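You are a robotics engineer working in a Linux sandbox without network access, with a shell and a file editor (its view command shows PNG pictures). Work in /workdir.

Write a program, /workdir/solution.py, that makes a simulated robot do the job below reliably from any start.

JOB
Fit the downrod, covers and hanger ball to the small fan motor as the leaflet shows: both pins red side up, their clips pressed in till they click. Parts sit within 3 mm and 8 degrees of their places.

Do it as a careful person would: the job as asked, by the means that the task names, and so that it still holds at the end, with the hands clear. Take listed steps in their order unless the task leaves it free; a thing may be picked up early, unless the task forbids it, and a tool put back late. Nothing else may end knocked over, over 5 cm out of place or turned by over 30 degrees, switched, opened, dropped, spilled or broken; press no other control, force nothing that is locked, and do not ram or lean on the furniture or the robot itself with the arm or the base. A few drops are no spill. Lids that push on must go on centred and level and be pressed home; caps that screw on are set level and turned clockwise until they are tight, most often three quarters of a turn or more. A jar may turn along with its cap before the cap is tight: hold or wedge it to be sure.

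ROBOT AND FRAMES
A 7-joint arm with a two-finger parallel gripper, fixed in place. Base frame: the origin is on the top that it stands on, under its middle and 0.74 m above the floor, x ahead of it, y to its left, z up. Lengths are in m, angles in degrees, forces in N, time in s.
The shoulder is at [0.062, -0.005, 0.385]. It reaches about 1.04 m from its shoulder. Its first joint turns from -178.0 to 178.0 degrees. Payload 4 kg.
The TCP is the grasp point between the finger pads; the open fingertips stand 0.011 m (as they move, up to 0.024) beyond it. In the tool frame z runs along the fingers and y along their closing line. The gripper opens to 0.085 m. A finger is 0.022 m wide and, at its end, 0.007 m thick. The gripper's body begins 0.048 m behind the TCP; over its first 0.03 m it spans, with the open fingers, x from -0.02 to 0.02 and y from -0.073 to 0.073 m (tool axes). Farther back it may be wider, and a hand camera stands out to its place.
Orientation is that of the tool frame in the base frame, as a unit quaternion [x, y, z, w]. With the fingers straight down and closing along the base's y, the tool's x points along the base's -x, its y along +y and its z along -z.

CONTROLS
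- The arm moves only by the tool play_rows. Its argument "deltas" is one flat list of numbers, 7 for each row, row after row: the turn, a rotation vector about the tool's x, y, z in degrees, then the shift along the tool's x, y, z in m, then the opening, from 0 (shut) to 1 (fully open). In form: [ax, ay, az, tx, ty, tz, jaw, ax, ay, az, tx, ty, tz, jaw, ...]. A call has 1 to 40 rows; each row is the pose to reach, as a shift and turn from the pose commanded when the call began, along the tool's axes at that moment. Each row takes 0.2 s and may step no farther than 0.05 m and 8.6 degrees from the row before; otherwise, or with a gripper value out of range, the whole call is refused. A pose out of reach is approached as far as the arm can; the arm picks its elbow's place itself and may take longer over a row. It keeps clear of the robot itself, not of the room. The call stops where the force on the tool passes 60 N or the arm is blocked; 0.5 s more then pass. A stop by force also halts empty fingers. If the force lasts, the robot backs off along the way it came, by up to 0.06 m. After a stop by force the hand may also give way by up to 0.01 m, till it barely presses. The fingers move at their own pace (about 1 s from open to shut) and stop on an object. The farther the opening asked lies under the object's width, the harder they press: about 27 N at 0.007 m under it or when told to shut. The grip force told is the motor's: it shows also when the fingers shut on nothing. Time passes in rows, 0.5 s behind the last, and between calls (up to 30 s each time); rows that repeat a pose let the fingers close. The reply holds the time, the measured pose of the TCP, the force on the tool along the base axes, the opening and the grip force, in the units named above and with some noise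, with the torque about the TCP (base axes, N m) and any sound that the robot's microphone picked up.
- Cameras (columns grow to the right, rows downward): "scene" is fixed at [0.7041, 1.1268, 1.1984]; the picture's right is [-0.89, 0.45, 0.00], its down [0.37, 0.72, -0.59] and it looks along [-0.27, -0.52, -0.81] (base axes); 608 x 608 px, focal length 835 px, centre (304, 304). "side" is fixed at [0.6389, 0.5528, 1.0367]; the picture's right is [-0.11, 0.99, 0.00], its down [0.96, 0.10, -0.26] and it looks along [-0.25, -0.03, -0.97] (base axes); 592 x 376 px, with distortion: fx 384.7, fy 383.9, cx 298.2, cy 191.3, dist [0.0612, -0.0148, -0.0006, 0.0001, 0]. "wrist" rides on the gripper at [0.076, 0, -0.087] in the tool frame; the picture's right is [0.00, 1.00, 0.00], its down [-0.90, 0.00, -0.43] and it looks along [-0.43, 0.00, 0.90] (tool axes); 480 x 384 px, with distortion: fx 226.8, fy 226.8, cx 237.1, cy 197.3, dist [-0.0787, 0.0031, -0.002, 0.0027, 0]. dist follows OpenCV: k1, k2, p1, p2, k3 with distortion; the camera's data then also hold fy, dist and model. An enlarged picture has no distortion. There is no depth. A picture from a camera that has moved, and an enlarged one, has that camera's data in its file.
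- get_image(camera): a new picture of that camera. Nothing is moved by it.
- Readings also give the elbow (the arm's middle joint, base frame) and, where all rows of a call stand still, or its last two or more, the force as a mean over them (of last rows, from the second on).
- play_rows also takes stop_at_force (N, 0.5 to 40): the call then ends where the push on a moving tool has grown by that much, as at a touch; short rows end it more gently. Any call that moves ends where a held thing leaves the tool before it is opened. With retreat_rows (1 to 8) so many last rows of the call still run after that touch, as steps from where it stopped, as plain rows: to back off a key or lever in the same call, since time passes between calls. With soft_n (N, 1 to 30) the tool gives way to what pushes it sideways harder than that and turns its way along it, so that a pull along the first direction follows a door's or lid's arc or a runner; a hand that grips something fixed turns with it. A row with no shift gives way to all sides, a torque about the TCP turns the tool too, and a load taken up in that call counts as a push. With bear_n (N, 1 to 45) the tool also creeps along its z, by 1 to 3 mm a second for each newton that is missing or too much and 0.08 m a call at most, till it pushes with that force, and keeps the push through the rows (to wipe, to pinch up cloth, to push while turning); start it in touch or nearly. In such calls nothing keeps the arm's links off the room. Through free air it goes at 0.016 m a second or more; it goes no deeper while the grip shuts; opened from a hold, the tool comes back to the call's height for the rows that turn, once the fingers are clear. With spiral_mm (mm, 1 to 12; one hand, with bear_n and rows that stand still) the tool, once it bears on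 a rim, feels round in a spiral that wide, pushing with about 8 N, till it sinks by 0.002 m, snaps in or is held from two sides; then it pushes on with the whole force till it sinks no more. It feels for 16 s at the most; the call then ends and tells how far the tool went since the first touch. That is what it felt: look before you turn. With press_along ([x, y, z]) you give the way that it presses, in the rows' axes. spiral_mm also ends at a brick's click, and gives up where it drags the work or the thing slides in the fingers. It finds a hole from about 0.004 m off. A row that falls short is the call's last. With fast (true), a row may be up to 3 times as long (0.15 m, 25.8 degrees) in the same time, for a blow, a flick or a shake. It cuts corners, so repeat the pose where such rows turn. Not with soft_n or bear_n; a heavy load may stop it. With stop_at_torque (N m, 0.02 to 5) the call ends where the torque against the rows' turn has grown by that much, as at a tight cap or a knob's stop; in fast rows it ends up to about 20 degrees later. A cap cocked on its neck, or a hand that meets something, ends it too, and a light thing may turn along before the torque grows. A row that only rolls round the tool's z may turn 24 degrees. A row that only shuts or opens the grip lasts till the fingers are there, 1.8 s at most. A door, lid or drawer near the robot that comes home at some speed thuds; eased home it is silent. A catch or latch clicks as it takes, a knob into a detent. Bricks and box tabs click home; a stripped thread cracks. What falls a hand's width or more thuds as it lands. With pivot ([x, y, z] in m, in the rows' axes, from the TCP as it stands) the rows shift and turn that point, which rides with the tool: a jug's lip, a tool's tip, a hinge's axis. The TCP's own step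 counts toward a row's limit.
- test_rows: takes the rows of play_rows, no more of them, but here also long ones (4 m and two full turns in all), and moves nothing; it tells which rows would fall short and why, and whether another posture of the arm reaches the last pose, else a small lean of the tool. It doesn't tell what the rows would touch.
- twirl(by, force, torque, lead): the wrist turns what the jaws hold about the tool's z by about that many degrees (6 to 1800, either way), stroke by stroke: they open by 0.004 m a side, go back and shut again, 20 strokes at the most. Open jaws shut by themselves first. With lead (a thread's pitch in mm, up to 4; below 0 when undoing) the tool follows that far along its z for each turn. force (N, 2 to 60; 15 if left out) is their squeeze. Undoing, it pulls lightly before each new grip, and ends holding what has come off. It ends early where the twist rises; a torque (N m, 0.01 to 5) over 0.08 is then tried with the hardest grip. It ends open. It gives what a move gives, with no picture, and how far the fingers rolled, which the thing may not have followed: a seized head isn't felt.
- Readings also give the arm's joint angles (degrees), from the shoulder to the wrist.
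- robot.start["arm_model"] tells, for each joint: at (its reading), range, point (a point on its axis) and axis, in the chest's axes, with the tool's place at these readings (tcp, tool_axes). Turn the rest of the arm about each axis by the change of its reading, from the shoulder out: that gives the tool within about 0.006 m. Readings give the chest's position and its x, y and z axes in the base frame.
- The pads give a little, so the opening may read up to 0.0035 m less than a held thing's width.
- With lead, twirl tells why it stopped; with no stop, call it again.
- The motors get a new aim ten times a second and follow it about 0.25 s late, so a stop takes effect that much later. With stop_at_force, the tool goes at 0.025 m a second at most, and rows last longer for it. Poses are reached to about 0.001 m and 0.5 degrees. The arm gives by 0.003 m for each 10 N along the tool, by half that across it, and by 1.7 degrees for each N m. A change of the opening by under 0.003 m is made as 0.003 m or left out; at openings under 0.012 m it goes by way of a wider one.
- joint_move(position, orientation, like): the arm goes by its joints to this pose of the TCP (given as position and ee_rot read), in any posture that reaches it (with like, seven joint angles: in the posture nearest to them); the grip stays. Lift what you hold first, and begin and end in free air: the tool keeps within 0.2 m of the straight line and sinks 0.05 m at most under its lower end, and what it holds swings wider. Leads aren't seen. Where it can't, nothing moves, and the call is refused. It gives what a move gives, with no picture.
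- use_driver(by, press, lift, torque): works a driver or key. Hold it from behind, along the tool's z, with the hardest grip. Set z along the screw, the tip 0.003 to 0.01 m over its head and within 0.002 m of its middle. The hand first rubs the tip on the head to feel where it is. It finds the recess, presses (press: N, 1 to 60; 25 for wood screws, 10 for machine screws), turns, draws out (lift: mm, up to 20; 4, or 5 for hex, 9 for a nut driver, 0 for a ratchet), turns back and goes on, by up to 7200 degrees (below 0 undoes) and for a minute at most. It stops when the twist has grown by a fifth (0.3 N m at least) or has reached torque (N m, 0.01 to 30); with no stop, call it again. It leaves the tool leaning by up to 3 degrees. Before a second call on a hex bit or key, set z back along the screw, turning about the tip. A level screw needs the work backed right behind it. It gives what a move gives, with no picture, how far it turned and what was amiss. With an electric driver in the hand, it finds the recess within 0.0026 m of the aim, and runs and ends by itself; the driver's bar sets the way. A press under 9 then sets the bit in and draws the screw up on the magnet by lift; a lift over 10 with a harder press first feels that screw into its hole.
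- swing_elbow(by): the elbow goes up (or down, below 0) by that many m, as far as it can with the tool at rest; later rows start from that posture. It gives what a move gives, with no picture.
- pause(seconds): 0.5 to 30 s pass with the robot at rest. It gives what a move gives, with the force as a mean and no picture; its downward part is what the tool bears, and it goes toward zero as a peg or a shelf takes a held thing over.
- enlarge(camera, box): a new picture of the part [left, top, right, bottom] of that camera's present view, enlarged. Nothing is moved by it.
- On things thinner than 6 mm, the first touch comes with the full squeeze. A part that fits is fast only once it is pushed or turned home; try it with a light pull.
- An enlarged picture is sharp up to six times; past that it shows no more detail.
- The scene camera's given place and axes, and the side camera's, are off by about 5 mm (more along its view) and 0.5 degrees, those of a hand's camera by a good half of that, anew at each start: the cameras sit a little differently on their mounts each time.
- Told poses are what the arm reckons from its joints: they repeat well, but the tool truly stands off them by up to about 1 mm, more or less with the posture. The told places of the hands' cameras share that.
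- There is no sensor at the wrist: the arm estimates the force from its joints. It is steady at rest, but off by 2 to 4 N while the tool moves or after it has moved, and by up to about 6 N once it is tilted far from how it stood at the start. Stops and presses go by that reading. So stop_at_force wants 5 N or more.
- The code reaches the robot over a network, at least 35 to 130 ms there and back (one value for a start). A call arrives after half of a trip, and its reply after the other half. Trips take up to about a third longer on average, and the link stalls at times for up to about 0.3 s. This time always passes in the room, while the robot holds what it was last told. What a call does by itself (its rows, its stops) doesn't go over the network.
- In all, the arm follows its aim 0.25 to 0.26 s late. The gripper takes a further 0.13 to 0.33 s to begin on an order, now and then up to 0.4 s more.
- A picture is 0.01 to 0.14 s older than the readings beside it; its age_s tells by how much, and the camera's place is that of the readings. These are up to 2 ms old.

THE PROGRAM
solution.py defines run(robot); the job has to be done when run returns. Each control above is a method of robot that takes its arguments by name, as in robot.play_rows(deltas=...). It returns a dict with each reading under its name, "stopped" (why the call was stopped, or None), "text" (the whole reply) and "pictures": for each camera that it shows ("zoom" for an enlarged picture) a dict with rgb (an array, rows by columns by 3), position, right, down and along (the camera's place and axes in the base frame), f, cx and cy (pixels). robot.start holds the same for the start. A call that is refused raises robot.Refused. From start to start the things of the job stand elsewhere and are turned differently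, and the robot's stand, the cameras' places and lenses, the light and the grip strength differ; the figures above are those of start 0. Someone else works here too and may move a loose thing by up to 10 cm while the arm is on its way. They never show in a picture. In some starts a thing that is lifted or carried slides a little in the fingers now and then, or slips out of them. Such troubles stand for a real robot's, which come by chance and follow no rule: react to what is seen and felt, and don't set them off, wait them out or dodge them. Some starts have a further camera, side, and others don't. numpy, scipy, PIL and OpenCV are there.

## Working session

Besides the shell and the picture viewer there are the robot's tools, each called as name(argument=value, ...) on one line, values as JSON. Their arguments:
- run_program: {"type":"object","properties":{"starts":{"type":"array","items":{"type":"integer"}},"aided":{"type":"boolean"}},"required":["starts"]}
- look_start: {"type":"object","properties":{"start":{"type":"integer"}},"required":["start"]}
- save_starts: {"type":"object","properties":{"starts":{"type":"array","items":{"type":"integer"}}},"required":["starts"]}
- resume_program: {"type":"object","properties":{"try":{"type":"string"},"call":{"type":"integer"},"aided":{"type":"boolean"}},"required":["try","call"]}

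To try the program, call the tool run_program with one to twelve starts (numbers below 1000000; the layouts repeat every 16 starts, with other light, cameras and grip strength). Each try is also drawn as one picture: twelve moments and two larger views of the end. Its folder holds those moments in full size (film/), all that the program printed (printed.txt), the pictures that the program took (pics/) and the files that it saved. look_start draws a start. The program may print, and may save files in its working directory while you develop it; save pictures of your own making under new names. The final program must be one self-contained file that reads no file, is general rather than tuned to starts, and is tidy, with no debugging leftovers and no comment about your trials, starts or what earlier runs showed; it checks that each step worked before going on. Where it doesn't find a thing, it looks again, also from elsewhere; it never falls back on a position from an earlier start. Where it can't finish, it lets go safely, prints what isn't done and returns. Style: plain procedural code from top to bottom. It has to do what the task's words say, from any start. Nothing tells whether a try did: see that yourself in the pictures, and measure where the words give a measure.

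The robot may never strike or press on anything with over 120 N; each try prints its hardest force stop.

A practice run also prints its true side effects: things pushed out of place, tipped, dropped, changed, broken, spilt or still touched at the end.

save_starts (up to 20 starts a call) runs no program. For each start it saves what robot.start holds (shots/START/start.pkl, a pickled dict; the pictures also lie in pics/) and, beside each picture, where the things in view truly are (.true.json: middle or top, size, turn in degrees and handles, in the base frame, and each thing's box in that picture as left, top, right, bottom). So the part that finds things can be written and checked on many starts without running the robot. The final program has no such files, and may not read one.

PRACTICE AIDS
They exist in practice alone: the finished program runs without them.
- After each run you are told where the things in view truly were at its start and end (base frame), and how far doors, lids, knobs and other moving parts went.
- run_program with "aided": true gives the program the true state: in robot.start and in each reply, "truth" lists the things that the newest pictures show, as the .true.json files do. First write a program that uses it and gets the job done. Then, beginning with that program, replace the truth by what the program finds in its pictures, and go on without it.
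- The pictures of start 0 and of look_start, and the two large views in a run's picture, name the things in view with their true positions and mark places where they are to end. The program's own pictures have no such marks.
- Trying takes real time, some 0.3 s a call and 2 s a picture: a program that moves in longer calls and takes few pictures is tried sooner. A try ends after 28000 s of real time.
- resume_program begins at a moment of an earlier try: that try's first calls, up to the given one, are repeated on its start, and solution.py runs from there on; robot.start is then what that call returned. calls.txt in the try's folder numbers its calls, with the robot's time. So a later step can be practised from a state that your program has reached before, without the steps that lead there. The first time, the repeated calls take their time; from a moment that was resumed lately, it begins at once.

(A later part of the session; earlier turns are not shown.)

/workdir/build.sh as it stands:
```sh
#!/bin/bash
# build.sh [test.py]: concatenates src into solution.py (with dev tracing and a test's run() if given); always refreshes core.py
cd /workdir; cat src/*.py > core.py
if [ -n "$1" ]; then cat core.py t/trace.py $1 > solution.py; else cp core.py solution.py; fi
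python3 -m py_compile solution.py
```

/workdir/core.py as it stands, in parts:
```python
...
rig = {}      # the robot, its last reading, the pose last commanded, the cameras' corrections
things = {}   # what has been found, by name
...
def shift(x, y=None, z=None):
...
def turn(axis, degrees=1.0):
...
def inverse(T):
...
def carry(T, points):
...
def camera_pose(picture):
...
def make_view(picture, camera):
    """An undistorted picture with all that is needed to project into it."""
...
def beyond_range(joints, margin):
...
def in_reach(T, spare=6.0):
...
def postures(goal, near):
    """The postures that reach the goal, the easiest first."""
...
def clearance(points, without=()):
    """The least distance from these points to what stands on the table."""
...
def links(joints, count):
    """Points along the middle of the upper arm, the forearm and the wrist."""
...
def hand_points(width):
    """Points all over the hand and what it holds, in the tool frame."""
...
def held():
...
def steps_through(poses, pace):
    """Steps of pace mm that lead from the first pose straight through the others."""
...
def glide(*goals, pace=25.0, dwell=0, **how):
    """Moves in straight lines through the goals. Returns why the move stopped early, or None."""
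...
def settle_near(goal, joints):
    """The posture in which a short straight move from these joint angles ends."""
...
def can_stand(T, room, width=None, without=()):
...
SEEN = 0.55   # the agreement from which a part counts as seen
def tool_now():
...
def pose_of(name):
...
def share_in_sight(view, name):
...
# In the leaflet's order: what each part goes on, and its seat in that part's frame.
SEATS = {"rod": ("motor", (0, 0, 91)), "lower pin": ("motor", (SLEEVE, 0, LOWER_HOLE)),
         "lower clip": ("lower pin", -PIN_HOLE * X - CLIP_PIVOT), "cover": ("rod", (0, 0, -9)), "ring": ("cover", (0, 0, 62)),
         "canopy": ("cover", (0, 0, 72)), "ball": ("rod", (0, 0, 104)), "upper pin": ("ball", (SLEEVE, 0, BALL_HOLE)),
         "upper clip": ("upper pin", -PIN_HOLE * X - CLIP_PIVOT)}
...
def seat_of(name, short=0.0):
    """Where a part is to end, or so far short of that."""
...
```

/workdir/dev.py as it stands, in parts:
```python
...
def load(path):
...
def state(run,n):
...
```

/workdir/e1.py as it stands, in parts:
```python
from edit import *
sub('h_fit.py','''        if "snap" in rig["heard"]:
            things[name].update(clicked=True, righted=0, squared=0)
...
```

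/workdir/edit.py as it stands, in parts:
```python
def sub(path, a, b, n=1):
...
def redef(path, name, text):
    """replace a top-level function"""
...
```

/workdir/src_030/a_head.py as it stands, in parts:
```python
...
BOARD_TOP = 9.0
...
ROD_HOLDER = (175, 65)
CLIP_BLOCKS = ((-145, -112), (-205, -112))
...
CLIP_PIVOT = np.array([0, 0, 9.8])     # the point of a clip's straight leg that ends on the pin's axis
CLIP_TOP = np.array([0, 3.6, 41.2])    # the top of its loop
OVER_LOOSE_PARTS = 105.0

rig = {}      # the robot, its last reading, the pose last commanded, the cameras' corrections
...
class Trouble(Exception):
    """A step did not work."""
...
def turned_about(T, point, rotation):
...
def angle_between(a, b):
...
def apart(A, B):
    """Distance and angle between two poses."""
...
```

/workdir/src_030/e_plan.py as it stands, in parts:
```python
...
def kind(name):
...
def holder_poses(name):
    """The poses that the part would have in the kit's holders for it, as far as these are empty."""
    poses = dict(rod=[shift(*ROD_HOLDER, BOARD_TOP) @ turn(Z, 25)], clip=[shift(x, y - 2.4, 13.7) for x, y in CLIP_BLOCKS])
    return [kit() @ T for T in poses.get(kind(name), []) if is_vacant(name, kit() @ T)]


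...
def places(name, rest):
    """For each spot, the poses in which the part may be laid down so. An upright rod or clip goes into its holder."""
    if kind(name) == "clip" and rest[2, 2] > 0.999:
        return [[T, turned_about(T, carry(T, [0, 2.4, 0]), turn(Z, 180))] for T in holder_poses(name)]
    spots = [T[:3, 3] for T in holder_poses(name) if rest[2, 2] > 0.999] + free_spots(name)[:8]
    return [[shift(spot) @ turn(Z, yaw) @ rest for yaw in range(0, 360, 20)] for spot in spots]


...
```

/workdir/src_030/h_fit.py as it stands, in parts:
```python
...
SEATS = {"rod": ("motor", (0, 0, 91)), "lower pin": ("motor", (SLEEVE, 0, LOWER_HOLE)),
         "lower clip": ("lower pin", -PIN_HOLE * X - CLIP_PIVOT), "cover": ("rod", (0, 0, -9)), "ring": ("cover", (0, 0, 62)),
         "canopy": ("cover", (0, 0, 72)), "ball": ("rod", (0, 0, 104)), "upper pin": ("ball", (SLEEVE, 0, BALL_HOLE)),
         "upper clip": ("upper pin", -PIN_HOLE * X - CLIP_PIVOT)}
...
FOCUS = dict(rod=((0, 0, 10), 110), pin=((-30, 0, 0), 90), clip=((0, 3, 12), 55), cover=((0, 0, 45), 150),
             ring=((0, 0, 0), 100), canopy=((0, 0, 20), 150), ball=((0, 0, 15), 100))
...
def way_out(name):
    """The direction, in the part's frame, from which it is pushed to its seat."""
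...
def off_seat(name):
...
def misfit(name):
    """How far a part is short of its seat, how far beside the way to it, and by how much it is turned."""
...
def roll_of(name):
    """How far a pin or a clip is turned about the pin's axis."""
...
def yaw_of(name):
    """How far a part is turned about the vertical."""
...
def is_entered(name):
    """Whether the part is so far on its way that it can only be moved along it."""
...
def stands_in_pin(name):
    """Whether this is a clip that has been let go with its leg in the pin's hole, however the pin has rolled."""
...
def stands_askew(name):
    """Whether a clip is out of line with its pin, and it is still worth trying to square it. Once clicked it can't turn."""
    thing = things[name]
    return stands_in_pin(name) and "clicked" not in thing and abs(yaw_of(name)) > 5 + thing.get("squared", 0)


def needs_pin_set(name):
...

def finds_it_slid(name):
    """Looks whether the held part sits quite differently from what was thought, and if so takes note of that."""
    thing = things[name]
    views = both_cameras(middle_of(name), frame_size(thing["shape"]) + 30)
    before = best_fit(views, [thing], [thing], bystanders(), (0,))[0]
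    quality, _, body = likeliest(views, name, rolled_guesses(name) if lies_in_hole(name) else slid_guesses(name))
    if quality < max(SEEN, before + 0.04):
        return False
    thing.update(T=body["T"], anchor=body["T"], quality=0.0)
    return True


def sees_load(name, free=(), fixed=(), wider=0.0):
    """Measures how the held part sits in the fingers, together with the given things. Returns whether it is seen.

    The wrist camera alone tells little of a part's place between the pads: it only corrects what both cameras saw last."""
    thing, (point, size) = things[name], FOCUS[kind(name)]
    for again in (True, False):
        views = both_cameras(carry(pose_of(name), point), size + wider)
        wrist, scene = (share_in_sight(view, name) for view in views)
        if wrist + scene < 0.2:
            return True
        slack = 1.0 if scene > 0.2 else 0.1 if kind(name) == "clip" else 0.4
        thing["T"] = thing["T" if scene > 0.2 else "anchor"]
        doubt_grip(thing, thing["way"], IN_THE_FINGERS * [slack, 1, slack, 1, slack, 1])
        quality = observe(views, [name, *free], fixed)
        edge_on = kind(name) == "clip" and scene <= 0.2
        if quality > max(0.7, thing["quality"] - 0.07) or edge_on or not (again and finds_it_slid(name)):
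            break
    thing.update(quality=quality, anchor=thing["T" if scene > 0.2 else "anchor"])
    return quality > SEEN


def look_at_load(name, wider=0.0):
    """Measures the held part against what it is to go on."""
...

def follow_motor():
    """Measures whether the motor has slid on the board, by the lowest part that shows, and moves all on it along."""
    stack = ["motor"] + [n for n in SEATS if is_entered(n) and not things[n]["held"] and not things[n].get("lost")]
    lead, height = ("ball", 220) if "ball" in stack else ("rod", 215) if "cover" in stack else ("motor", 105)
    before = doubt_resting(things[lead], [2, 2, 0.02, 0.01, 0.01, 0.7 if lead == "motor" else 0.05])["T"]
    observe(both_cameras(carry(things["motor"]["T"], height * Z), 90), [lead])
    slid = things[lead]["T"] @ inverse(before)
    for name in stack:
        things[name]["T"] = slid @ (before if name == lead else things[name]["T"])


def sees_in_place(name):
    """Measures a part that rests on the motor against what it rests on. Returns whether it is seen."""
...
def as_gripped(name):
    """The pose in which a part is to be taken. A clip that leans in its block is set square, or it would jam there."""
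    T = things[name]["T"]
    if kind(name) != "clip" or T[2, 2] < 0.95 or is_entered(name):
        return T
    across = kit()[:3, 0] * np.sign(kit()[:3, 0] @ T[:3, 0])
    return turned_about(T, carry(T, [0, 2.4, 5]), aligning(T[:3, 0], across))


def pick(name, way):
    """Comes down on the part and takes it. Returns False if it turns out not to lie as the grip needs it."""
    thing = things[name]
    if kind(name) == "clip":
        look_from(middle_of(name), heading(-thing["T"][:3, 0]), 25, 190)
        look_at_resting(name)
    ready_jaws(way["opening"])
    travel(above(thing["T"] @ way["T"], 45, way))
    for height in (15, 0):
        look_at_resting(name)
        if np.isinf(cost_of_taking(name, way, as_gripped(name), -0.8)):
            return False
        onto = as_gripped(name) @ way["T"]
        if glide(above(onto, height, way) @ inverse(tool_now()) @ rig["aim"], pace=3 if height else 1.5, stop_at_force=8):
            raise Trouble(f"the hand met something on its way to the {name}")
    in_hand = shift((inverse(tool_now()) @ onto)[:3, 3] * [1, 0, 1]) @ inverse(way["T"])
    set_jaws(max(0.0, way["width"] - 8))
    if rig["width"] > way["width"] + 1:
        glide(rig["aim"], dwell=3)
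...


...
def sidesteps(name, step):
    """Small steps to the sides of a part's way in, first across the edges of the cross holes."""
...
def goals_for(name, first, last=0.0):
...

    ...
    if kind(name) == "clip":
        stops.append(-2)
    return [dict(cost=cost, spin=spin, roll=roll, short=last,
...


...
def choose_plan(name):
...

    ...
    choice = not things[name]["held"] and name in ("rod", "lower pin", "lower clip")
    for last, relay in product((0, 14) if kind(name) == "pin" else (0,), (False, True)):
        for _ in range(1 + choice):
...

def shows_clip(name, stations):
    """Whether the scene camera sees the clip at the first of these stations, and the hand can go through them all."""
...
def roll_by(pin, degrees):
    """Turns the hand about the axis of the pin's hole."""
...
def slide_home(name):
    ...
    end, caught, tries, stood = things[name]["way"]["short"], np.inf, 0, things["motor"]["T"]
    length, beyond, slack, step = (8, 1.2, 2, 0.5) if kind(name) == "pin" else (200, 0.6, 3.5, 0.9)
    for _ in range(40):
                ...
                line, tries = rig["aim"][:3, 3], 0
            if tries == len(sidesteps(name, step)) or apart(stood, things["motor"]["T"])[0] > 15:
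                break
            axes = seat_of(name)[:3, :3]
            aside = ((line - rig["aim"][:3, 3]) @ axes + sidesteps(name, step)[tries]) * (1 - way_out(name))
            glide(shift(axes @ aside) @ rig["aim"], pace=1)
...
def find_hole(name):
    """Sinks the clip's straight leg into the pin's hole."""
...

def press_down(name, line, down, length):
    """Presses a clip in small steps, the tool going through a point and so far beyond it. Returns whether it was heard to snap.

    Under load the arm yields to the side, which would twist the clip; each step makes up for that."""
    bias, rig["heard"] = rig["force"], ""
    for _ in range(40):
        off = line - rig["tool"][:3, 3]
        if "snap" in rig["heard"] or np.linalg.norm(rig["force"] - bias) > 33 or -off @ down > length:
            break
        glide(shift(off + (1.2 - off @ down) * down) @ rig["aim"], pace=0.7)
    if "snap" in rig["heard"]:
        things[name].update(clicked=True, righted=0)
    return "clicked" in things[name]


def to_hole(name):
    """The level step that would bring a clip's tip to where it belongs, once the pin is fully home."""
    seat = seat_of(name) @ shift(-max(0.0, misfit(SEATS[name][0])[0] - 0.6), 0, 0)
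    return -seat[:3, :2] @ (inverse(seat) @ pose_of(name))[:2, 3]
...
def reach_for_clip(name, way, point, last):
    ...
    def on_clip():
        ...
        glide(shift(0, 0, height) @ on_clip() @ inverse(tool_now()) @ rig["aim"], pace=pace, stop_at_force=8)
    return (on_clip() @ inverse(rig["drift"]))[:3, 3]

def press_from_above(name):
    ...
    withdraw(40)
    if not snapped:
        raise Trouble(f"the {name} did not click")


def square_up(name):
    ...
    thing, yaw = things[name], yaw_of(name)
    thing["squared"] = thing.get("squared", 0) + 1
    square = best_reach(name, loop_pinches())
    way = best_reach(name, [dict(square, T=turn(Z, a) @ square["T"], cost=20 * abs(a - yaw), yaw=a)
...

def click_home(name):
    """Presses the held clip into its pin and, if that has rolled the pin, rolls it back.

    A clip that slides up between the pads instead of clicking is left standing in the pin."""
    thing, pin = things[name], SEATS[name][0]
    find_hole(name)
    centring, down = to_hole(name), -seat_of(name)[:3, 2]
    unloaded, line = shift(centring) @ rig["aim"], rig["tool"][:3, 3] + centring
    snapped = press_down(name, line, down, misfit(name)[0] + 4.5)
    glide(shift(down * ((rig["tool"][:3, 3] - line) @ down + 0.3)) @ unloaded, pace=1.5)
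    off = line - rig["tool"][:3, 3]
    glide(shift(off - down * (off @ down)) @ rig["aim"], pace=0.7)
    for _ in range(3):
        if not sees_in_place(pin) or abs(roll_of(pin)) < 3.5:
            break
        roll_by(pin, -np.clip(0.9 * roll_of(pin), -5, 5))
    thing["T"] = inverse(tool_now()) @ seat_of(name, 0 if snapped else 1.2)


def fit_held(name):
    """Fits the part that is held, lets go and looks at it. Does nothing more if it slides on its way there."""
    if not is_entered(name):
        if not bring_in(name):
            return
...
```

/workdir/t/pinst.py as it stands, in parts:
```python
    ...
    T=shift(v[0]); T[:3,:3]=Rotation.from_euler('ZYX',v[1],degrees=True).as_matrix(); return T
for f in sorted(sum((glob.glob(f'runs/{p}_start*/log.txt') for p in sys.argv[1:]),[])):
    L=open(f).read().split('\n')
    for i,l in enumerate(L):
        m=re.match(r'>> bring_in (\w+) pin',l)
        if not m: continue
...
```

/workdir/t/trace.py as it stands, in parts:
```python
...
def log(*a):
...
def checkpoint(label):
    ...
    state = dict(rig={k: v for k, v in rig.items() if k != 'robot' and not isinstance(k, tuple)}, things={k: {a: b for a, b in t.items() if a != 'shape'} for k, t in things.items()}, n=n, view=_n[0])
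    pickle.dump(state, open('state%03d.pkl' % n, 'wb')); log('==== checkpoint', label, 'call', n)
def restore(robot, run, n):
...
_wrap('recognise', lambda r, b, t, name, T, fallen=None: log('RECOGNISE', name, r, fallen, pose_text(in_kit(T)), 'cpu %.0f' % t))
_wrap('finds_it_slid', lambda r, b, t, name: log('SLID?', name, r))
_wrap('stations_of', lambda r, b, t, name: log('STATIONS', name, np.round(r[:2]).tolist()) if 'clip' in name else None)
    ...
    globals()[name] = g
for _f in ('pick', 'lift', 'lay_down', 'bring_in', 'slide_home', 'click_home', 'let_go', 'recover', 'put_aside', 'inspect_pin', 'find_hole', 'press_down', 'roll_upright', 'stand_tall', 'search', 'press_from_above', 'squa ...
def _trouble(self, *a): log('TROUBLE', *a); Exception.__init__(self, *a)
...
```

```bash
cd /workdir && cat > t/show.py <<'E'
# predicted scene share of the held pin at candidate stations
import re,sys,glob,pickle
from dev import *
for f in sorted(sum((glob.glob(f'runs/{p}_start*/log.txt') for p in sys.argv[1:]),[])):
    L=open(f).read().split('\n'); run=f.split('/')[1]
    for name in ('lower pin','upper pin'):
        i=next((i for i,l in enumerate(L) if l.startswith('>> bring_in '+name)),None)
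        if i is None: continue
        n=[int(l.split()[-1]) for l in L[:i] if l.startswith('==== check')][-1]
        v=[int(l.split()[1]) for l in L[i:] if l.startswith('   view')][0]
        state(run,n); d=pickle.load(open(f'runs/{run}/view{v:03d}.pkl','rb'))
        for k,(T,h) in d['things'].items(): things[k].update(T=T,held=h)
        rig.update(width=d['width'],joints=d['joints'],tool=d['tool'])
        base=make_view(rig['cameras']['scene'],'scene'); out=[]
        for S in [shift(58,0,0),shift(90,0,0),shift(58,0,35),shift(70,40,0),shift(70,-40,0)]+[shift(70,0,0)@turn(Z,a) for a in (25,-25,50,-50)]:
            T=seat_of(name)@S@inverse(things[name]['T']); q=settle_near(T,rig['joints'])
            out.append('  - ' if q is None or not in_reach(T) else '%.2f'%share_in_sight(dict(base,tool=T,links=links(q,14)),name))
            if len(out)==1 and float(out[0].replace('-','0'))>0.45: break
        if len(out)>1: print(run,name[0],' '.join(out),'cam',np.round(carry(inverse(seat_of(name)),camera_pose(rig['cameras']['scene'])[:3,3])))
E
python3 -m t.show 026 027 029 030
```

```text
026_start189 l 0.00   -  0.00 0.00 0.00 0.36 0.00 0.77 0.00 cam [ 665. -214.  640.]
026_start189 u 0.25 0.25 0.26 0.22 0.28 0.35 0.00 0.63 0.12 cam [ 664. -214.  520.]
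026_start191 l 0.23   -  0.21 0.27   -  0.60 0.00 0.86 0.00 cam [ 524. -295.  733.]
026_start191 u 0.20 0.17 0.19 0.15 0.23 0.24 0.08 0.57 0.37 cam [ 521. -302.  613.]
026_start194 l 0.43   -  0.41 0.47 0.44 0.81 0.00 0.99 0.00 cam [ 414. -371.  787.]
026_start194 u 0.05 0.00 0.06 0.00 0.07 0.37 0.32 0.76 0.60 cam [ 414. -373.  667.]
026_start195 l 0.44 0.46 0.45 0.47 0.39 0.80 0.03 0.96 0.00 cam [ 524. -525.  609.]
026_start195 u 0.44 0.46 0.45 0.46 0.44 0.58 0.26 0.86 1.06 cam [ 509. -539.  489.]
026_start196 l 0.00 0.06 0.00 0.09 0.00 0.47 0.00 0.78 0.00 cam [ 596. -271.  730.]
026_start196 u 0.16 0.13 0.17 0.11 0.20 0.30 0.00 0.63 0.21 cam [ 594. -275.  610.]
026_start197 u 0.10 0.15 0.12 0.22 0.05 0.55 0.20 0.84 0.00 cam [ 521. -650.  992.]
026_start198 l 0.00 0.00 0.00 0.16 0.00 0.46 0.00 0.74 0.00 cam [ 511. -222.  774.]
026_start198 u 0.27 0.26 0.27 0.23 0.31 0.00 0.00 0.41 0.28 cam [ 511. -223.  655.]
026_start199 l 0.06 0.04 0.07 0.04 0.06 0.47 0.00 0.79 0.07 cam [ 700. -318.  600.]
027_start200 l 0.25 0.30 0.26 0.30 0.22 0.71 0.00 0.95 0.00 cam [ 584. -444.  635.]
027_start202 l 0.26   -  0.26 0.32   -  0.71   -  0.91 0.00 cam [ 481. -416.  728.]
027_start202 u 0.06 0.14 0.12 0.22 0.00 0.54 0.23 0.85 0.00 cam [ 471. -426.  608.]
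027_start203 l 0.08   -  0.01 0.19 0.02 0.55 0.00 0.84 0.00 cam [ 610. -383.  640.]
027_start206 l 0.00 0.03 0.04 0.15 0.00 0.60 0.00 0.85 0.00 cam [ 612. -384.  571.]
027_start206 u 0.20 0.26 0.28 0.35 0.02 0.68 0.29 0.87 0.27 cam [ 603. -397.  451.]
027_start207 l 0.37   -  0.35 0.39   -  0.66 0.00 0.90 0.00 cam [ 436. -321.  798.]
027_start207 u 0.08 0.05 0.08 0.00 0.11 0.33 0.34 0.58 0.00 cam [ 432. -325.  677.]
027_start208 u 0.45 0.46 0.45 0.47 0.44 0.68 0.34 0.91 0.91 cam [ 604. -568.  391.]
027_start209 l 0.03 0.06 0.01 0.07 0.00 0.47 0.00 0.81 0.00 cam [1074. -548. 1288.]
027_start211 l 0.41 0.43 0.42 0.43 0.38 0.71 0.07 0.92 0.00 cam [ 530. -514.  611.]
029_start212 l 0.00   -  0.01 0.21 0.00 0.58 0.00 0.83 0.00 cam [ 512. -256.  825.]
029_start213 l 0.30 0.32 0.32 0.41 0.26 0.72 0.00 0.96 0.00 cam [ 602. -492.  656.]
029_start213 u 0.33 0.34 0.42 0.41 0.30 0.60 0.27 0.91 0.13 cam [ 589. -508.  536.]
029_start215 u 0.28 0.30 0.29 0.33 0.27 0.71 0.07 0.88 0.00 cam [ 527. -614.  976.]
029_start216 l 0.40   -  0.43 0.44 0.40 0.75 0.11 0.95 0.00 cam [1017. -973. 1006.]
029_start216 u 0.42 0.43 0.44 0.44 0.42 0.57 0.30 0.85 1.04 cam [ 997. -994.  885.]
029_start217 l   -    -    -    -    -    -    -    -    -  cam [-594. -441.  578.]
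029_start218 l 0.01   -  0.00 0.12   -  0.47   -  0.80 0.00 cam [ 540. -336.  713.]
029_start218 u 0.04 0.01 0.05 0.00 0.06 0.47 0.29 0.79 0.36 cam [ 543. -344.  594.]
029_start219 l 0.34   -  0.32 0.37 0.31 0.75 0.00 0.95 0.00 cam [ 515. -443.  717.]
029_start219 u 0.18 0.26 0.28 0.38 0.06 0.60 0.25 0.88 0.00 cam [ 506. -454.  597.]
029_start220 l   -    -    -    -    -    -    -    -    -  cam [-585. -520.  497.]
029_start221 l 0.00   -  0.03 0.00 0.00 0.38 0.00 0.79 0.00 cam [ 662. -238.  636.]
029_start221 u 0.25 0.23 0.26 0.21 0.28 0.35 0.00 0.66 0.15 cam [ 660. -245.  516.]
029_start223 u 0.44 0.45 0.44 0.45 0.43 0.57 0.27 0.86 1.15 cam [ 705. -776.  685.]
030_start175 l 0.43   -  0.43 0.47   -  0.80 0.00 0.96 0.00 cam [ 574. -636. 1022.]
030_start175 u 0.15 0.20 0.18 0.25 0.07 0.48 0.23 0.80 0.04 cam [ 560. -647.  902.]
030_start191 l 0.19   -  0.20 0.26   -  0.58 0.00 0.84 0.00 cam [ 524. -295.  733.]
030_start191 u 0.19 0.17 0.19 0.15 0.23 0.23 0.07 0.57 0.36 cam [ 521. -300.  613.]
030_start199 l 0.05 0.04 0.07 0.03 0.06 0.46 0.00 0.79 0.06 cam [ 700. -318.  600.]
030_start199 u 0.28 0.25 0.31 0.27 0.28 0.45 1.02 0.57 0.29 cam [ 695. -329.  480.]
030_start212 l 0.00   -  0.00 0.18 0.00 0.53 0.00 0.84 0.00 cam [ 512. -256.  825.]
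030_start212 u 0.05 0.01 0.05 0.01 0.01 0.30 0.00 0.76 0.00 cam [ 511. -261.  706.]
030_start215 u 0.28 0.31 0.29 0.32 0.25 0.71 0.07 0.89 0.00 cam [ 525. -615.  977.]
030_start218 l 0.00   -  0.00 0.10   -  0.47   -  0.82 0.00 cam [ 540. -336.  713.]
030_start218 u 0.05 0.01 0.05 0.00 0.06 0.46 0.29 0.79 0.36 cam [ 536. -343.  594.]
030_start222 l   -    -    -    -    -    -    -    -    -  cam [ 531. -435.  628.]
030_start222 u 0.30 0.21 0.44 0.41 0.24 0.51 0.30 0.84 0.60 cam [ 522. -447.  509.]
030_start225 l 0.42 0.43 0.44 0.46 0.41 0.77 0.07 0.94 0.00 cam [ 589. -556.  616.]
030_start226 u 0.12 0.23 0.16 0.27 0.06 0.50 0.21 0.81 0.42 cam [ 356. -465.  688.]
```

```bash
cd /workdir && cat > /tmp/e31.py <<'E'
import sys; sys.path.insert(0,'/workdir')
from edit import *
H='h_fit.py'
# --- pins: anchor and presentation
sub(H,'''    thing, (point, size) = things[name], FOCUS[kind(name)]
    for again in (True, False):''','''    thing, (point, size) = things[name], FOCUS[kind(name)]
    free_pin = kind(name) == "pin" and not is_entered(name)
    for again in (True, False):''')
sub(H,'''        slack = 1.0 if scene > 0.2 else 0.1 if kind(name) == "clip" else 0.4
        thing["T"] = thing["T" if scene > 0.2 else "anchor"]
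''','''        from_both = scene > (0.35 if free_pin else 0.2)
        slack = 1.0 if from_both else 0.1 if free_pin or kind(name) == "clip" else 0.4
        thing["T"] = thing["T" if from_both else "anchor"]
''')
sub(H,'''        edge_on = kind(name) == "clip" and scene <= 0.2
        if quality > max(0.7, thing["quality"] - 0.07) or edge_on or not (again and finds_it_slid(name)):
            break
    thing.update(quality=quality, anchor=thing["T" if scene > 0.2 else "anchor"])''','''        edge_on = kind(name) == "clip" and not from_both
        gain = 0.1 if free_pin and not from_both else 0.04
        if quality > max(0.7, thing["quality"] - 0.07) or edge_on or not (again and finds_it_slid(name, gain)):
            break
    thing.update(quality=quality, anchor=thing["T" if from_both else "anchor"])''')
sub(H,'''def finds_it_slid(name):
    """Looks whether the held part sits quite differently from what was thought, and if so takes note of that."""''',
'''def finds_it_slid(name, gain):
    """Looks whether quite another pose of the held part agrees better by so much, and if so takes note of that."""''')
sub(H,'max(SEEN, before + 0.04)','max(SEEN, before + gain)')
redef(H,'shows_clip','''
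def is_shown(name, tools, joints):
    """Whether the scene camera sees the held part with the tool at the first of these poses, and it can go through them all."""
    points = hand_points(rig["width"])
    if joints is None or not in_reach(tools[0], 3) or any(clearance(carry(T, points)) < 3 for T in steps_through(tools, 8)):
        return False
    view = dict(make_view(rig["cameras"]["scene"], "scene"), tool=tools[0], links=links(joints, 14))
    return share_in_sight(view, name) > 0.45


def shows_clip(name, stations):
    tools = [seat_of(name) @ shift(station) @ inverse(things[name]["T"]) for station in stations]
    return can_stand(tools[0], 4) and is_shown(name, tools, postures(tools[0], rig["joints"])[0])


def show_pin(name):
    """Where the hand hides the held pin from the scene camera, turns it aside for a look and back again."""
    start, head, back = rig["aim"], pose_of(name)[:3, 3], shift(6 * seat_of(name)[:3, 0])
    for yaw in (0, 25, -25, 40, -40, 55, -55):
        aside = back @ turned_about(start, head, turn(Z, yaw))
        joints = settle_near(aside, rig["joints"])
        if is_shown(name, [aside, start], joints) and not (yaw and beyond_range(joints, 4).any()):
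            if yaw:
                glide(aside, pace=3)
                look_at_load(name, wider=30)
                glide(start, pace=3)
            return
''')
sub(H,'''    follow_motor()
    for here, onward in zip(stations, stations[1:]):''','''    follow_motor()
    if kind(name) == "pin":
        show_pin(name)
    for here, onward in zip(stations, stations[1:]):''')
sub(H,'length, beyond, slack, step = (8, 1.2, 2, 0.5) if kind(name) == "pin" else (200, 0.6, 3.5, 0.9)','length, beyond, slack = (8, 1.2, 2) if kind(name) == "pin" else (200, 0.6, 3.5)')
sub(H,'''            if tries == len(sidesteps(name, step)) or apart(stood, things["motor"]["T"])[0] > 15:
                break
            axes = seat_of(name)[:3, :3]
            aside = ((line - rig["aim"][:3, 3]) @ axes + sidesteps(name, step)[tries]) * (1 - way_out(name))''',
'''            steps, axes = sidesteps(name, 0.5 if kind(name) == "pin" and left < 40 else 0.9), seat_of(name)[:3, :3]
            if tries == len(steps) or apart(stood, things["motor"]["T"])[0] > 15:
                break
            aside = ((line - rig["aim"][:3, 3]) @ axes + steps[tries]) * (1 - way_out(name))''')
# --- the press follows the rod
redef(H,'press_down','''
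def press_down(name, line, down, length):
    """Presses a clip in small steps, the tool going through a point and so far beyond it. Returns whether it was heard to snap.

    Under load the arm yields to the side, and under mere fingertips the rod tips away; each step makes up for that."""
    bias, rig["heard"], line = rig["force"], "", line - seat_of(name)[:3, 3]
    for _ in range(50):
        off = seat_of(name)[:3, 3] + line - tool_now()[:3, 3]
        if "snap" in rig["heard"] or np.linalg.norm(rig["force"] - bias) > 33 or -off @ down > length:
            break
        aside = off - down * (off @ down)
        glide(shift(aside + 1.2 * down * float(held() == name or np.linalg.norm(aside) < 1.5)) @ rig["aim"], pace=0.7)
        if not held() and "snap" not in rig["heard"]:
            follow_motor()
    if "snap" in rig["heard"]:
        things[name].update(clicked=True, righted=0)
    return "clicked" in things[name]
''')
sub(H,'''    return (on_clip() @ inverse(rig["drift"]))[:3, 3]''','''    return on_clip()[:3, 3]''')
sub(H,'''    if not snapped:
        raise Trouble(f"the {name} did not click")''','''    if not snapped:
        things[name]["upset"] = True
        raise Trouble(f"the {name} did not click")''')
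sub(H,'''    thing["squared"] = thing.get("squared", 0) + 1
''','''    thing.update(squared=thing.get("squared", 0) + 1, upset=False)
''')
sub(H,'''    thing = things[name]
    return stands_in_pin(name) and "clicked" not in thing and abs(yaw_of(name)) > 5 + thing.get("squared", 0)''',
'''    thing = things[name]
    if not stands_in_pin(name) or "clicked" in thing:
        return False
    return thing.get("upset") or angle_between(off_seat(name)[:3, 0], X) > 5.5 + thing.get("squared", 0)''')
redef(H,'click_home','''
def click_home(name):
    """Presses the held clip into its pin and, if that has rolled the pin, rolls it back."""
    pin, centring, down = SEATS[name][0], to_hole(name), -seat_of(name)[:3, 2]
    unloaded, line = shift(centring) @ rig["aim"], tool_now()[:3, 3] + centring
    press_down(name, line, down, misfit(name)[0] + 4.5)
    glide(shift(down * ((tool_now()[:3, 3] - line) @ down + 0.3)) @ unloaded, pace=1.5)
    off = line - tool_now()[:3, 3]
    glide(shift(off - down * (off @ down)) @ rig["aim"], pace=0.7)
    for _ in range(3):
        if not sees_in_place(pin) or abs(roll_of(pin)) < 3.5:
            break
        roll_by(pin, -np.clip(0.9 * roll_of(pin), -5, 5))


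def set_clip(name):
    """Puts the held clip into its pin. It is left standing there if the grip can't press it home, or it slides up the pads."""
    thing = things[name]
    find_hole(name)
    if thing["way"]["short"] == 0:
        click_home(name)
    thing["T"] = inverse(tool_now()) @ seat_of(name, 0 if "clicked" in thing else 1.2)
''')
sub(H,'''    if kind(name) == "clip":
        click_home(name)
    else:''','''    if kind(name) == "clip":
        set_clip(name)
    else:''')
sub(H,'stops.append(-2)','stops.append(last - 2)')
sub(H,'''    for last, relay in product((0, 14) if kind(name) == "pin" else (0,), (False, True)):''',
'''    resorts = dict(pin=[(0, True), (14, False), (14, True)], clip=[(6, False), (0, True)]).get(kind(name), [(0, True)])
    for last, relay in [(0, False), *resorts]:''')
sub('a_head.py','''CLIP_TOP = np.array([0, 3.6, 41.2])    # the top of its loop
''','''CLIP_TOP = np.array([0, 3.6, 41.2])    # the top of its loop
CLIP_FOOT = np.array([0, 3.2, 0])      # the middle between its legs' ends
''')
sub(H,'carry(T, [0, 2.4, 5])','carry(T, CLIP_FOOT + 5 * Z)')
sub('e_plan.py','''    poses = dict(rod=[shift(*ROD_HOLDER, BOARD_TOP) @ turn(Z, 25)], clip=[shift(x, y - 2.4, 13.7) for x, y in CLIP_BLOCKS])''',
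'''    poses = dict(rod=[shift(*ROD_HOLDER, BOARD_TOP) @ turn(Z, 25)],
                 clip=[shift(*block, 13.7) @ shift(-CLIP_FOOT) for block in CLIP_BLOCKS])''')
sub('e_plan.py','carry(T, [0, 2.4, 0])','carry(T, CLIP_FOOT)')
E
python3 /tmp/e31.py && sed -i "s/_wrap('finds_it_slid', lambda r, b, t, name:/_wrap('finds_it_slid', lambda r, b, t, name, g:/; s/'inspect_clip'): _announce/'inspect_clip', 'show_pin'): _announce/" t/trace.py && ./build.sh t/stress.py && grep -n "2\.4" src/*.py | head; sed -n 1,88p src/b_shapes2.py | grep -n -i -A14 "def clip\|def holders"
```

```text
src/b_shapes.py:103:    return float(np.sqrt(57.15 ** 2 - (width / 2 - 5.7) ** 2) - 32.4)
13:def holders_shape():
14-    """The rod's holder, the ball's peg, the clips' blocks and the two pin rests, in the kit frame."""
15-    x, y = ROD_HOLDER
16-    blocks = [(x - a, x + a, y - b, y + b, BOARD_TOP, 33) for a, b in ((19, 7), (17, 12), (12, 17), (7, 19))]
17-    blocks += [(x - 12, x + 12, y - 12, y + 12, BOARD_TOP, 24) for x, y in CLIP_BLOCKS]
18-    blocks.append((267, 283, 47, 63, BOARD_TOP, 30))
19-    for y in (-42, -124):
20-        blocks += [(159, 171, y - 9, y + 9, BOARD_TOP, 25), (191, 199, y - 4, y + 4, BOARD_TOP, 17)]
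21-    return block_shape(blocks, pitch=20)
22-
23-
24-def rod_shape():
25-    line = [stroke([(10.75, y, 24), (10.75, y, 128)], 2.5) for y in (-0.8, 0.8)]
26-    return turned_shape([(8.4, 0), (10.65, 0), (10.65, ROD_LENGTH - 0.4), (10.4, ROD_LENGTH), (8.4, ROD_LENGTH)],
27-                        rims=(1, 3, 4), flanks=(1,),
--
69:def clip_shape():
70-    """Origin at the tip of the straight leg; the loop stands along z and bulges along y."""
71-    course = [(0, 0), (0, 24.3), (-1.2, 27.5), (-3, 30.2), (-3.4, 33.8), (-2.8, 37.5), (0, 39.8), (3.6, 40.6), (6.9, 39.5),
72-              (9.4, 37), (9.8, 34), (8.8, 29.3), (6.9, 24), (1.8, 14.4), (2.2, 12.8), (4.5, 10), (4.2, 6.5), (7.2, 0)]
73-    wire = stroke([(0, y, z) for y, z in course], 0.6)
74-    return dict(block_shape([(-0.7, 0.7, -4, 10.5, 0, 41.3)], wire), wire=True, solid=lambda points: points[..., 0] > np.inf)
75-
76-
77-SHAPES = dict(motor=motor_shape(), board=board_shape(), holders=holders_shape(), rod=rod_shape(), cover=cover_shape(),
78-              ring=ring_shape(), canopy=canopy_shape(), ball=ball_shape(), pin=pin_shape(), clip=clip_shape())
79-STAND = block_shape([(-85, 140, -140, 240, 0, 115), (-90, -5, 135, 220, 100, 1200)], pitch=500)   # the robot's plate and pole
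80-
81-# Colours, points that have them, and the way that these must face to be seen, if any.
82-PAINT = dict(
83-    rod=[("white", circle(5, z, 4)[:, :3], None) for z in (50, 120)], cover=[("white", circle(26, 45, 10)[:, :3], None)],
```

```bash
cd /workdir && (WEAK=1 ROLL=-8 timeout 500 python3 -m t.mock 0 > /tmp/m0.txt 2>&1 & timeout 500 python3 -m t.mock 15 > /tmp/m1.txt 2>&1; wait); cat /tmp/m0.txt /tmp/m1.txt | cut -c1-200
```

```text
layout 0
    lower pin short   w 12 [18.61  0.   18.61] [  0.  18. 180.]
    lower clip reach [-8.69 13.72 63.6 ] [  0.99  -3.88 165.66] cost 25
    ring held z 457 up -0.34 dq 82 [ 47  18  14 117  50 -36 -12]
    ring held z 457 up -0.34 dq 82 [ 87  15  22 123 -32  -1  24]
    ball stations 5
    upper clip reach [ 0.   13.85 64.13] [  0.    0.  165.7] cost 6
   least {'lower pin': (0.4, 'push', 'slide_home'), 'lower clip': (-0.4, 'set_jaws', 'sj'), 'ring': (0.6, 'push', 'slide_home'), 'upper pin': (0.4, 'push', 'slide_home'), 'upper clip': (-0.0, 'set_jaw
   bad [] cpu 123
layout 15
    lower pin relay [ 110.22 -107.82   16.51] [50.  -6.6 -0. ] makeshift w 11 [ 5.5   6.59 28.32] [-90. -25. 180.]
    ball stations 5
    upper pin relay [  95.65 -137.24   16.51] [10.  -6.6  0. ]  w 12 [-4.96  0.   22.43] [  0. -25. 180.]
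   least {'lower pin': (0.4, 'push', 'slide_home'), 'lower clip': (-0.4, 'set_jaws', 'sj'), 'ring': (0.6, 'push', 'slide_home'), 'upper pin': (0.4, 'push', 'slide_home')}
   bad [] cpu 121
```

```bash
cd /workdir && python3 - <<'E'
import json
sk=["cover","ring","canopy"]
d={str(n):{"weak upper clip":1,"skip":sk} for n in (175,218,220,225,226,227,212,224)}
json.dump(d,open('stress.json','w'))
E
rm -rf src_031; cp -r src src_031; ./build.sh t/stress.py; df -h /workdir | tail -1
```

```text
/dev/vda        252G   23G   59G  28% /
```

run_program(starts=[175,218,220,225,226,227,212,224], aided=true)

```text
start 175: the program ran to its end; ended at 1079 s after 872 calls; force stops 0; side effects: none; picture: runs/031_start175/film.png
truly, at the start (base frame, m): short downrod middle [0.217, 0.615, 0.085], turned 115.0 degrees; cross pin middle [0.479, 0.691, 0.01], turned 155.0 degrees; coupling cover middle [0.455, 0.435, 0.053], turned 102.0 degrees; trim ring middle [0.237, 0.222, 0.014], turned 110.0 degrees; white canopy middle [0.278, 0.088, 0.035], turned 89.0 degrees; hanger ball middle [0.227, 0.715, 0.035], turned 60.0 degrees; cross pin middle [0.39, 0.697, 0.014], turned 2.0 degrees; small fan motor middle [0.282, 0.44, 0.066], turned 90.0 degrees; green kit board middle [0.312, 0.44, 0.017], turned 90.0 degrees; downrod leaflet middle [0.02, 0.475, 0.133], turned 93.0 degrees
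truly, at the end (base frame, m): short downrod middle [0.283, 0.44, 0.167], turned 92.0 degrees; cross pin middle [0.283, 0.442, 0.227], turned 93.0 degrees; coupling cover middle [0.455, 0.435, 0.053], turned 102.0 degrees; trim ring middle [0.237, 0.222, 0.014], turned 110.0 degrees; white canopy middle [0.278, 0.088, 0.035], turned 89.0 degrees; hanger ball middle [0.283, 0.44, 0.22], turned 94.0 degrees; cross pin middle [0.283, 0.441, 0.107], turned 91.0 degrees; spring clip middle [0.281, 0.422, 0.238], turned 92.0 degrees; spring clip middle [0.277, 0.421, 0.116], turned 88.0 degrees; small fan motor middle [0.283, 0.44, 0.066], turned 90.0 degrees; green kit board middle [0.312, 0.44, 0.017], turned 90.0 degrees; downrod leaflet middle [0.02, 0.475, 0.133], turned 93.0 degrees
Trying again: the upper clip did not click.

start 218: the program ran to its end; ended at 1616 s after 990 calls; force stops 0; side effects: none; picture: runs/031_start218/film.png
truly, at the start (base frame, m): short downrod middle [0.624, 0.388, 0.085], turned 70.0 degrees; cross pin middle [0.771, 0.169, 0.011], turned -86.0 degrees; coupling cover middle [0.867, 0.318, 0.053], turned -4.0 degrees; trim ring middle [0.561, -0.02, 0.014], turned 142.0 degrees; white canopy middle [0.355, 0.076, 0.035], turned 45.0 degrees; hanger ball middle [0.701, 0.451, 0.035], turned 15.0 degrees; cross pin middle [0.599, 0.072, 0.014], turned -160.0 degrees; spring clip middle [0.48, -0.006, 0.034], turned 45.0 degrees; spring clip middle [0.523, 0.037, 0.034], turned 45.0 degrees; small fan motor middle [0.546, 0.218, 0.066], turned 45.0 degrees; green kit board middle [0.567, 0.197, 0.017], turned 45.0 degrees
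truly, at the end (base frame, m): short downrod middle [0.545, 0.218, 0.167], turned 46.0 degrees; cross pin middle [0.545, 0.217, 0.227], turned 46.0 degrees; coupling cover middle [0.867, 0.318, 0.053], turned -4.0 degrees; trim ring middle [0.561, -0.02, 0.014], turned 142.0 degrees; white canopy middle [0.355, 0.076, 0.035], turned 45.0 degrees; hanger ball middle [0.545, 0.217, 0.22], turned 46.0 degrees; cross pin middle [0.546, 0.218, 0.107], turned 45.0 degrees; spring clip middle [0.529, 0.206, 0.117], turned 48.0 degrees; spring clip middle [0.496, 0.04, 0.019], turned -173.0 degrees
Trying again: the lower pin slipped out of the fingers.
Trying again: the lower pin slipped out of the fingers.
Trying again: the lower pin slipped out of the fingers.
Trying again: the lower pin slipped out of the fingers.
Trying again: the lower pin slipped out of the fingers.
Trying again: the lower clip is not seen where it was.
Trying again: the lower clip is not seen where it was.
Trying again: the lower clip is not seen where it was.
Trying again: the upper clip is not seen where it was.
Trying again: the upper clip is not seen where it was.
Trying again: the fingers did not close on the upper clip.
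Trying again: the fingers did not close on the upper clip.
Stopped: there is no way to take the upper clip. Not fitted: upper clip.

start 220: the program ran to its end; ended at 824 s after 649 calls; force stops 0; side effects: none; picture: runs/031_start220/film.png
truly, at the start (base frame, m): short downrod middle [0.402, 0.143, 0.085], turned -110.0 degrees; cross pin middle [0.404, 0.088, 0.014], turned -35.0 degrees; coupling cover middle [0.269, 0.34, 0.053], turned 136.0 degrees; trim ring middle [0.33, 0.441, 0.012], turned 18.0 degrees; white canopy middle [0.658, 0.407, 0.035], turned 48.0 degrees; hanger ball middle [0.324, 0.079, 0.035], turned -165.0 degrees; cross pin middle [0.423, 0.448, 0.014], turned -139.0 degrees; spring clip middle [0.545, 0.536, 0.034], turned -135.0 degrees; spring clip middle [0.503, 0.494, 0.034], turned -135.0 degrees; small fan motor middle [0.479, 0.312, 0.066], turned -135.0 degrees; green kit board middle [0.458, 0.334, 0.017], turned -135.0 degrees; downrod leaflet middle [0.653, 0.105, 0.133], turned -130.0 degrees
truly, at the end (base frame, m): short downrod middle [0.479, 0.313, 0.167], turned -132.0 degrees; cross pin middle [0.479, 0.313, 0.107], turned -135.0 degrees; coupling cover middle [0.269, 0.34, 0.053], turned 136.0 degrees; trim ring middle [0.33, 0.441, 0.012], turned 18.0 degrees; white canopy middle [0.658, 0.407, 0.035], turned 48.0 degrees; hanger ball middle [0.479, 0.313, 0.22], turned -131.0 degrees; cross pin middle [0.479, 0.312, 0.227], turned -131.0 degrees; spring clip middle [0.495, 0.325, 0.237], turned -134.0 degrees; spring clip middle [0.496, 0.325, 0.118], turned -136.0 degrees; small fan motor middle [0.479, 0.313, 0.066], turned -135.0 degrees; green kit board middle [0.458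, 0.334, 0.017], turned -135.0 degrees; downrod leaflet middle [0.653, 0.105, 0.133], turned -130.0 degrees
The upper clip is in, but does not seem to stand square.

start 225: the program ran to its end; ended at 927 s after 701 calls; force stops 0; side effects: none; picture: runs/031_start225/film.png
truly, at the start (base frame, m): short downrod middle [0.615, -0.167, 0.085], turned 25.0 degrees; cross pin middle [0.452, -0.389, 0.014], turned 156.0 degrees; coupling cover middle [0.787, -0.363, 0.053], turned -99.0 degrees; trim ring middle [0.28, -0.405, 0.014], turned 96.0 degrees; white canopy middle [0.205, -0.197, 0.035], turned 0.0 degrees; hanger ball middle [0.715, -0.177, 0.035], turned -30.0 degrees; cross pin middle [0.732, -0.257, 0.014], turned 51.0 degrees; spring clip middle [0.235, -0.344, 0.034], turned 0.0 degrees; spring clip middle [0.295, -0.344, 0.034], turned 0.0 degrees; downrod leaflet middle [0.454, 0.046, 0.133], turned 5.0 degrees; small fan motor middle [0.44, -0.232, 0.066], turned 0.0 degrees
truly, at the end (base frame, m): short downrod middle [0.44, -0.232, 0.167], turned 3.0 degrees; cross pin middle [0.44, -0.232, 0.227], turned 4.0 degrees; coupling cover middle [0.787, -0.364, 0.053], turned -99.0 degrees; trim ring middle [0.28, -0.405, 0.014], turned 96.0 degrees; white canopy middle [0.205, -0.197, 0.035], turned 0.0 degrees; hanger ball middle [0.44, -0.232, 0.22], turned 4.0 degrees; cross pin middle [0.44, -0.232, 0.107], turned 0.0 degrees; spring clip middle [0.419, -0.231, 0.237], turned 11.0 degrees; spring clip middle [0.42, -0.229, 0.118], turned -6.0 degrees; small fan motor middle [0.44, -0.233, 0.066], turned 0.0 degrees; green kit board middle [0.44, -0.262, 0.017], turned 0.0 degrees; downrod leaflet middle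 [0.454, 0.046, 0.133], turned 5.0 degrees
The lower clip is in, but does not seem to stand square.
Trying again: the ball slipped out of the fingers.
Trying again: the upper pin slipped out of the fingers.
The upper clip is in, but does not seem to stand square.

start 226: the program ran to its end; ended at 671 s after 581 calls; force stops 0; side effects: none; picture: runs/031_start226/film.png
truly, at the start (base frame, m): short downrod middle [0.385, -0.183, 0.085], turned -155.0 degrees; cross pin middle [0.222, -0.157, 0.014], turned -80.0 degrees; coupling cover middle [0.367, 0.004, 0.053], turned -107.0 degrees; trim ring middle [0.884, 0.056, 0.014], turned 13.0 degrees; white canopy middle [0.782, -0.199, 0.035], turned -85.0 degrees; hanger ball middle [0.285, -0.173, 0.035], turned 150.0 degrees; cross pin middle [0.629, 0.037, 0.014], turned -99.0 degrees; spring clip middle [0.764, -0.006, 0.034], turned -180.0 degrees; downrod leaflet middle [0.59, -0.391, 0.133], turned 178.0 degrees; small fan motor middle [0.56, -0.118, 0.066], turned 180.0 degrees; green kit board middle [0.56, -0.088, 0.017], turned 180.0 degrees
truly, at the end (base frame, m): short downrod middle [0.56, -0.118, 0.167], turned -178.0 degrees; cross pin middle [0.56, -0.118, 0.107], turned -180.0 degrees; coupling cover middle [0.367, 0.004, 0.053], turned -107.0 degrees; trim ring middle [0.884, 0.056, 0.014], turned 13.0 degrees; white canopy middle [0.782, -0.199, 0.035], turned -85.0 degrees; hanger ball middle [0.56, -0.118, 0.22], turned -177.0 degrees; cross pin middle [0.56, -0.118, 0.227], turned -177.0 degrees; spring clip middle [0.581, -0.12, 0.238], turned -172.0 degrees; spring clip middle [0.58, -0.119, 0.118], turned -179.0 degrees; small fan motor middle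 [0.56, -0.118, 0.066], turned -180.0 degrees; green kit board middle [0.56, -0.088, 0.017], turned -180.0 degrees; downrod leaflet middle [0.59, -0.391, 0.133], turned 178.0 degrees
The upper clip is in, but does not seem to stand square.

start 227: the program ran to its end; ended at 765 s after 596 calls; force stops 0; side effects: none; picture: runs/031_start227/film.png
truly, at the start (base frame, m): short downrod middle [0.553, 0.317, 0.085], turned 70.0 degrees; cross pin middle [0.66, 0.051, 0.005], turned 47.0 degrees; coupling cover middle [0.785, 0.234, 0.053], turned -162.0 degrees; trim ring middle [0.538, -0.064, 0.013], turned 180.0 degrees; white canopy middle [0.306, -0.032, 0.035], turned -25.0 degrees; hanger ball middle [0.631, 0.381, 0.035], turned 15.0 degrees; cross pin middle [0.68, 0.349, 0.014], turned 36.0 degrees; spring clip middle [0.41, -0.076, 0.034], turned 45.0 degrees; spring clip middle [0.452, -0.034, 0.034], turned 45.0 degrees; small fan motor middle [0.475, 0.147, 0.066], turned 45.0 degrees; green kit board middle [0.496, 0.126, 0.017], turned 45.0 degrees; downrod leaflet middle [0.264, 0.308, 0.133], turned 42.0 degrees
truly, at the end (base frame, m): short downrod middle [0.475, 0.147, 0.167], turned 46.0 degrees; cross pin middle [0.475, 0.147, 0.227], turned 46.0 degrees; coupling cover middle [0.785, 0.233, 0.053], turned -162.0 degrees; trim ring middle [0.538, -0.064, 0.013], turned 180.0 degrees; white canopy middle [0.306, -0.032, 0.035], turned -25.0 degrees; hanger ball middle [0.475, 0.147, 0.22], turned 47.0 degrees; cross pin middle [0.475, 0.147, 0.107], turned 45.0 degrees; spring clip middle [0.459, 0.134, 0.237], turned 49.0 degrees; spring clip middle [0.461, 0.134, 0.118], turned 40.0 degrees; small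 fan motor middle [0.475, 0.147, 0.066], turned 45.0 degrees; green kit board middle [0.496, 0.126, 0.017], turned 45.0 degrees; downrod leaflet middle [0.264, 0.308, 0.133], turned 42.0 degrees

start 212: the program ran to its end; ended at 740 s after 577 calls; force stops 0; side effects: none; picture: runs/031_start212/film.png
truly, at the start (base frame, m): short downrod middle [0.588, 0.352, 0.085], turned 70.0 degrees; cross pin middle [0.663, 0.5, 0.014], turned -45.0 degrees; coupling cover middle [0.776, 0.198, 0.053], turned -172.0 degrees; trim ring middle [0.542, -0.068, 0.012], turned -85.0 degrees; white canopy middle [0.332, -0.086, 0.035], turned 135.0 degrees; hanger ball middle [0.666, 0.416, 0.035], turned 15.0 degrees; cross pin middle [0.704, 0.112, 0.013], turned 158.0 degrees; small fan motor middle [0.511, 0.182, 0.066], turned 45.0 degrees; downrod leaflet middle [0.305, 0.38, 0.133], turned 49.0 degrees; green kit board middle [0.532, 0.161, 0.017], turned 45.0 degrees
truly, at the end (base frame, m): short downrod middle [0.511, 0.183, 0.167], turned 47.0 degrees; cross pin middle [0.511, 0.183, 0.227], turned 48.0 degrees; coupling cover middle [0.776, 0.198, 0.053], turned -172.0 degrees; trim ring middle [0.542, -0.068, 0.012], turned -85.0 degrees; white canopy middle [0.334, -0.007, 0.035], turned 135.0 degrees; hanger ball middle [0.51, 0.182, 0.22], turned 48.0 degrees; cross pin middle [0.511, 0.182, 0.107], turned 45.0 degrees; spring clip middle [0.495, 0.169, 0.238], turned 45.0 degrees; spring clip middle [0.494, 0.171, 0.118], turned 45.0 degrees; small fan motor middle [0.511, 0.182, 0.066], turned 45.0 degrees; green kit board middle [0.532, 0.161, 0.017], turned 45.0 degrees; downrod leaflet middle [0.305, 0.38, 0.133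], turned 49.0 degrees

start 224: the program ran to its end; ended at 748 s after 596 calls; force stops 0; side effects: none; picture: runs/031_start224/film.png
truly, at the start (base frame, m): short downrod middle [0.217, 0.665, 0.085], turned 115.0 degrees; cross pin middle [0.151, 0.723, 0.012], turned -53.0 degrees; coupling cover middle [0.302, 0.675, 0.053], turned 2.0 degrees; trim ring middle [0.382, 0.227, 0.014], turned -148.0 degrees; white canopy middle [0.219, 0.284, 0.035], turned -157.0 degrees; hanger ball middle [0.227, 0.765, 0.035], turned 60.0 degrees; cross pin middle [0.487, 0.557, 0.01], turned 171.0 degrees; spring clip middle [0.394, 0.284, 0.034], turned 90.0 degrees; spring clip middle [0.394, 0.344, 0.034], turned 90.0 degrees; downrod leaflet middle [0.002, 0.454, 0.133], turned 88.0 degrees; small fan motor middle [0.282, 0.49, 0.066], turned 90.0 degrees; green kit board middle [0.312, 0.49, 0.017], turned 90.0 degrees
truly, at the end (base frame, m): short downrod middle [0.282, 0.49, 0.167], turned 92.0 degrees; cross pin middle [0.282, 0.49, 0.107], turned 90.0 degrees; coupling cover middle [0.302, 0.675, 0.053], turned 2.0 degrees; trim ring middle [0.382, 0.227, 0.014], turned -148.0 degrees; white canopy middle [0.219, 0.284, 0.035], turned -157.0 degrees; hanger ball middle [0.282, 0.49, 0.22], turned 94.0 degrees; cross pin middle [0.282, 0.49, 0.227], turned 93.0 degrees; spring clip middle [0.28, 0.47, 0.237], turned 82.0 degrees; spring clip middle [0.281, 0.47, 0.118], turned 86.0 degrees; small fan motor middle [0.282, 0.49, 0.066], turned 90.0 degrees; green kit board middle [0.312, 0.49, 0.017], turned 90.0 degrees; downrod leaflet middle [0.002, 0.454, 0.133], turned 88.0 degrees
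The upper clip is in, but does not seem to stand square.
```

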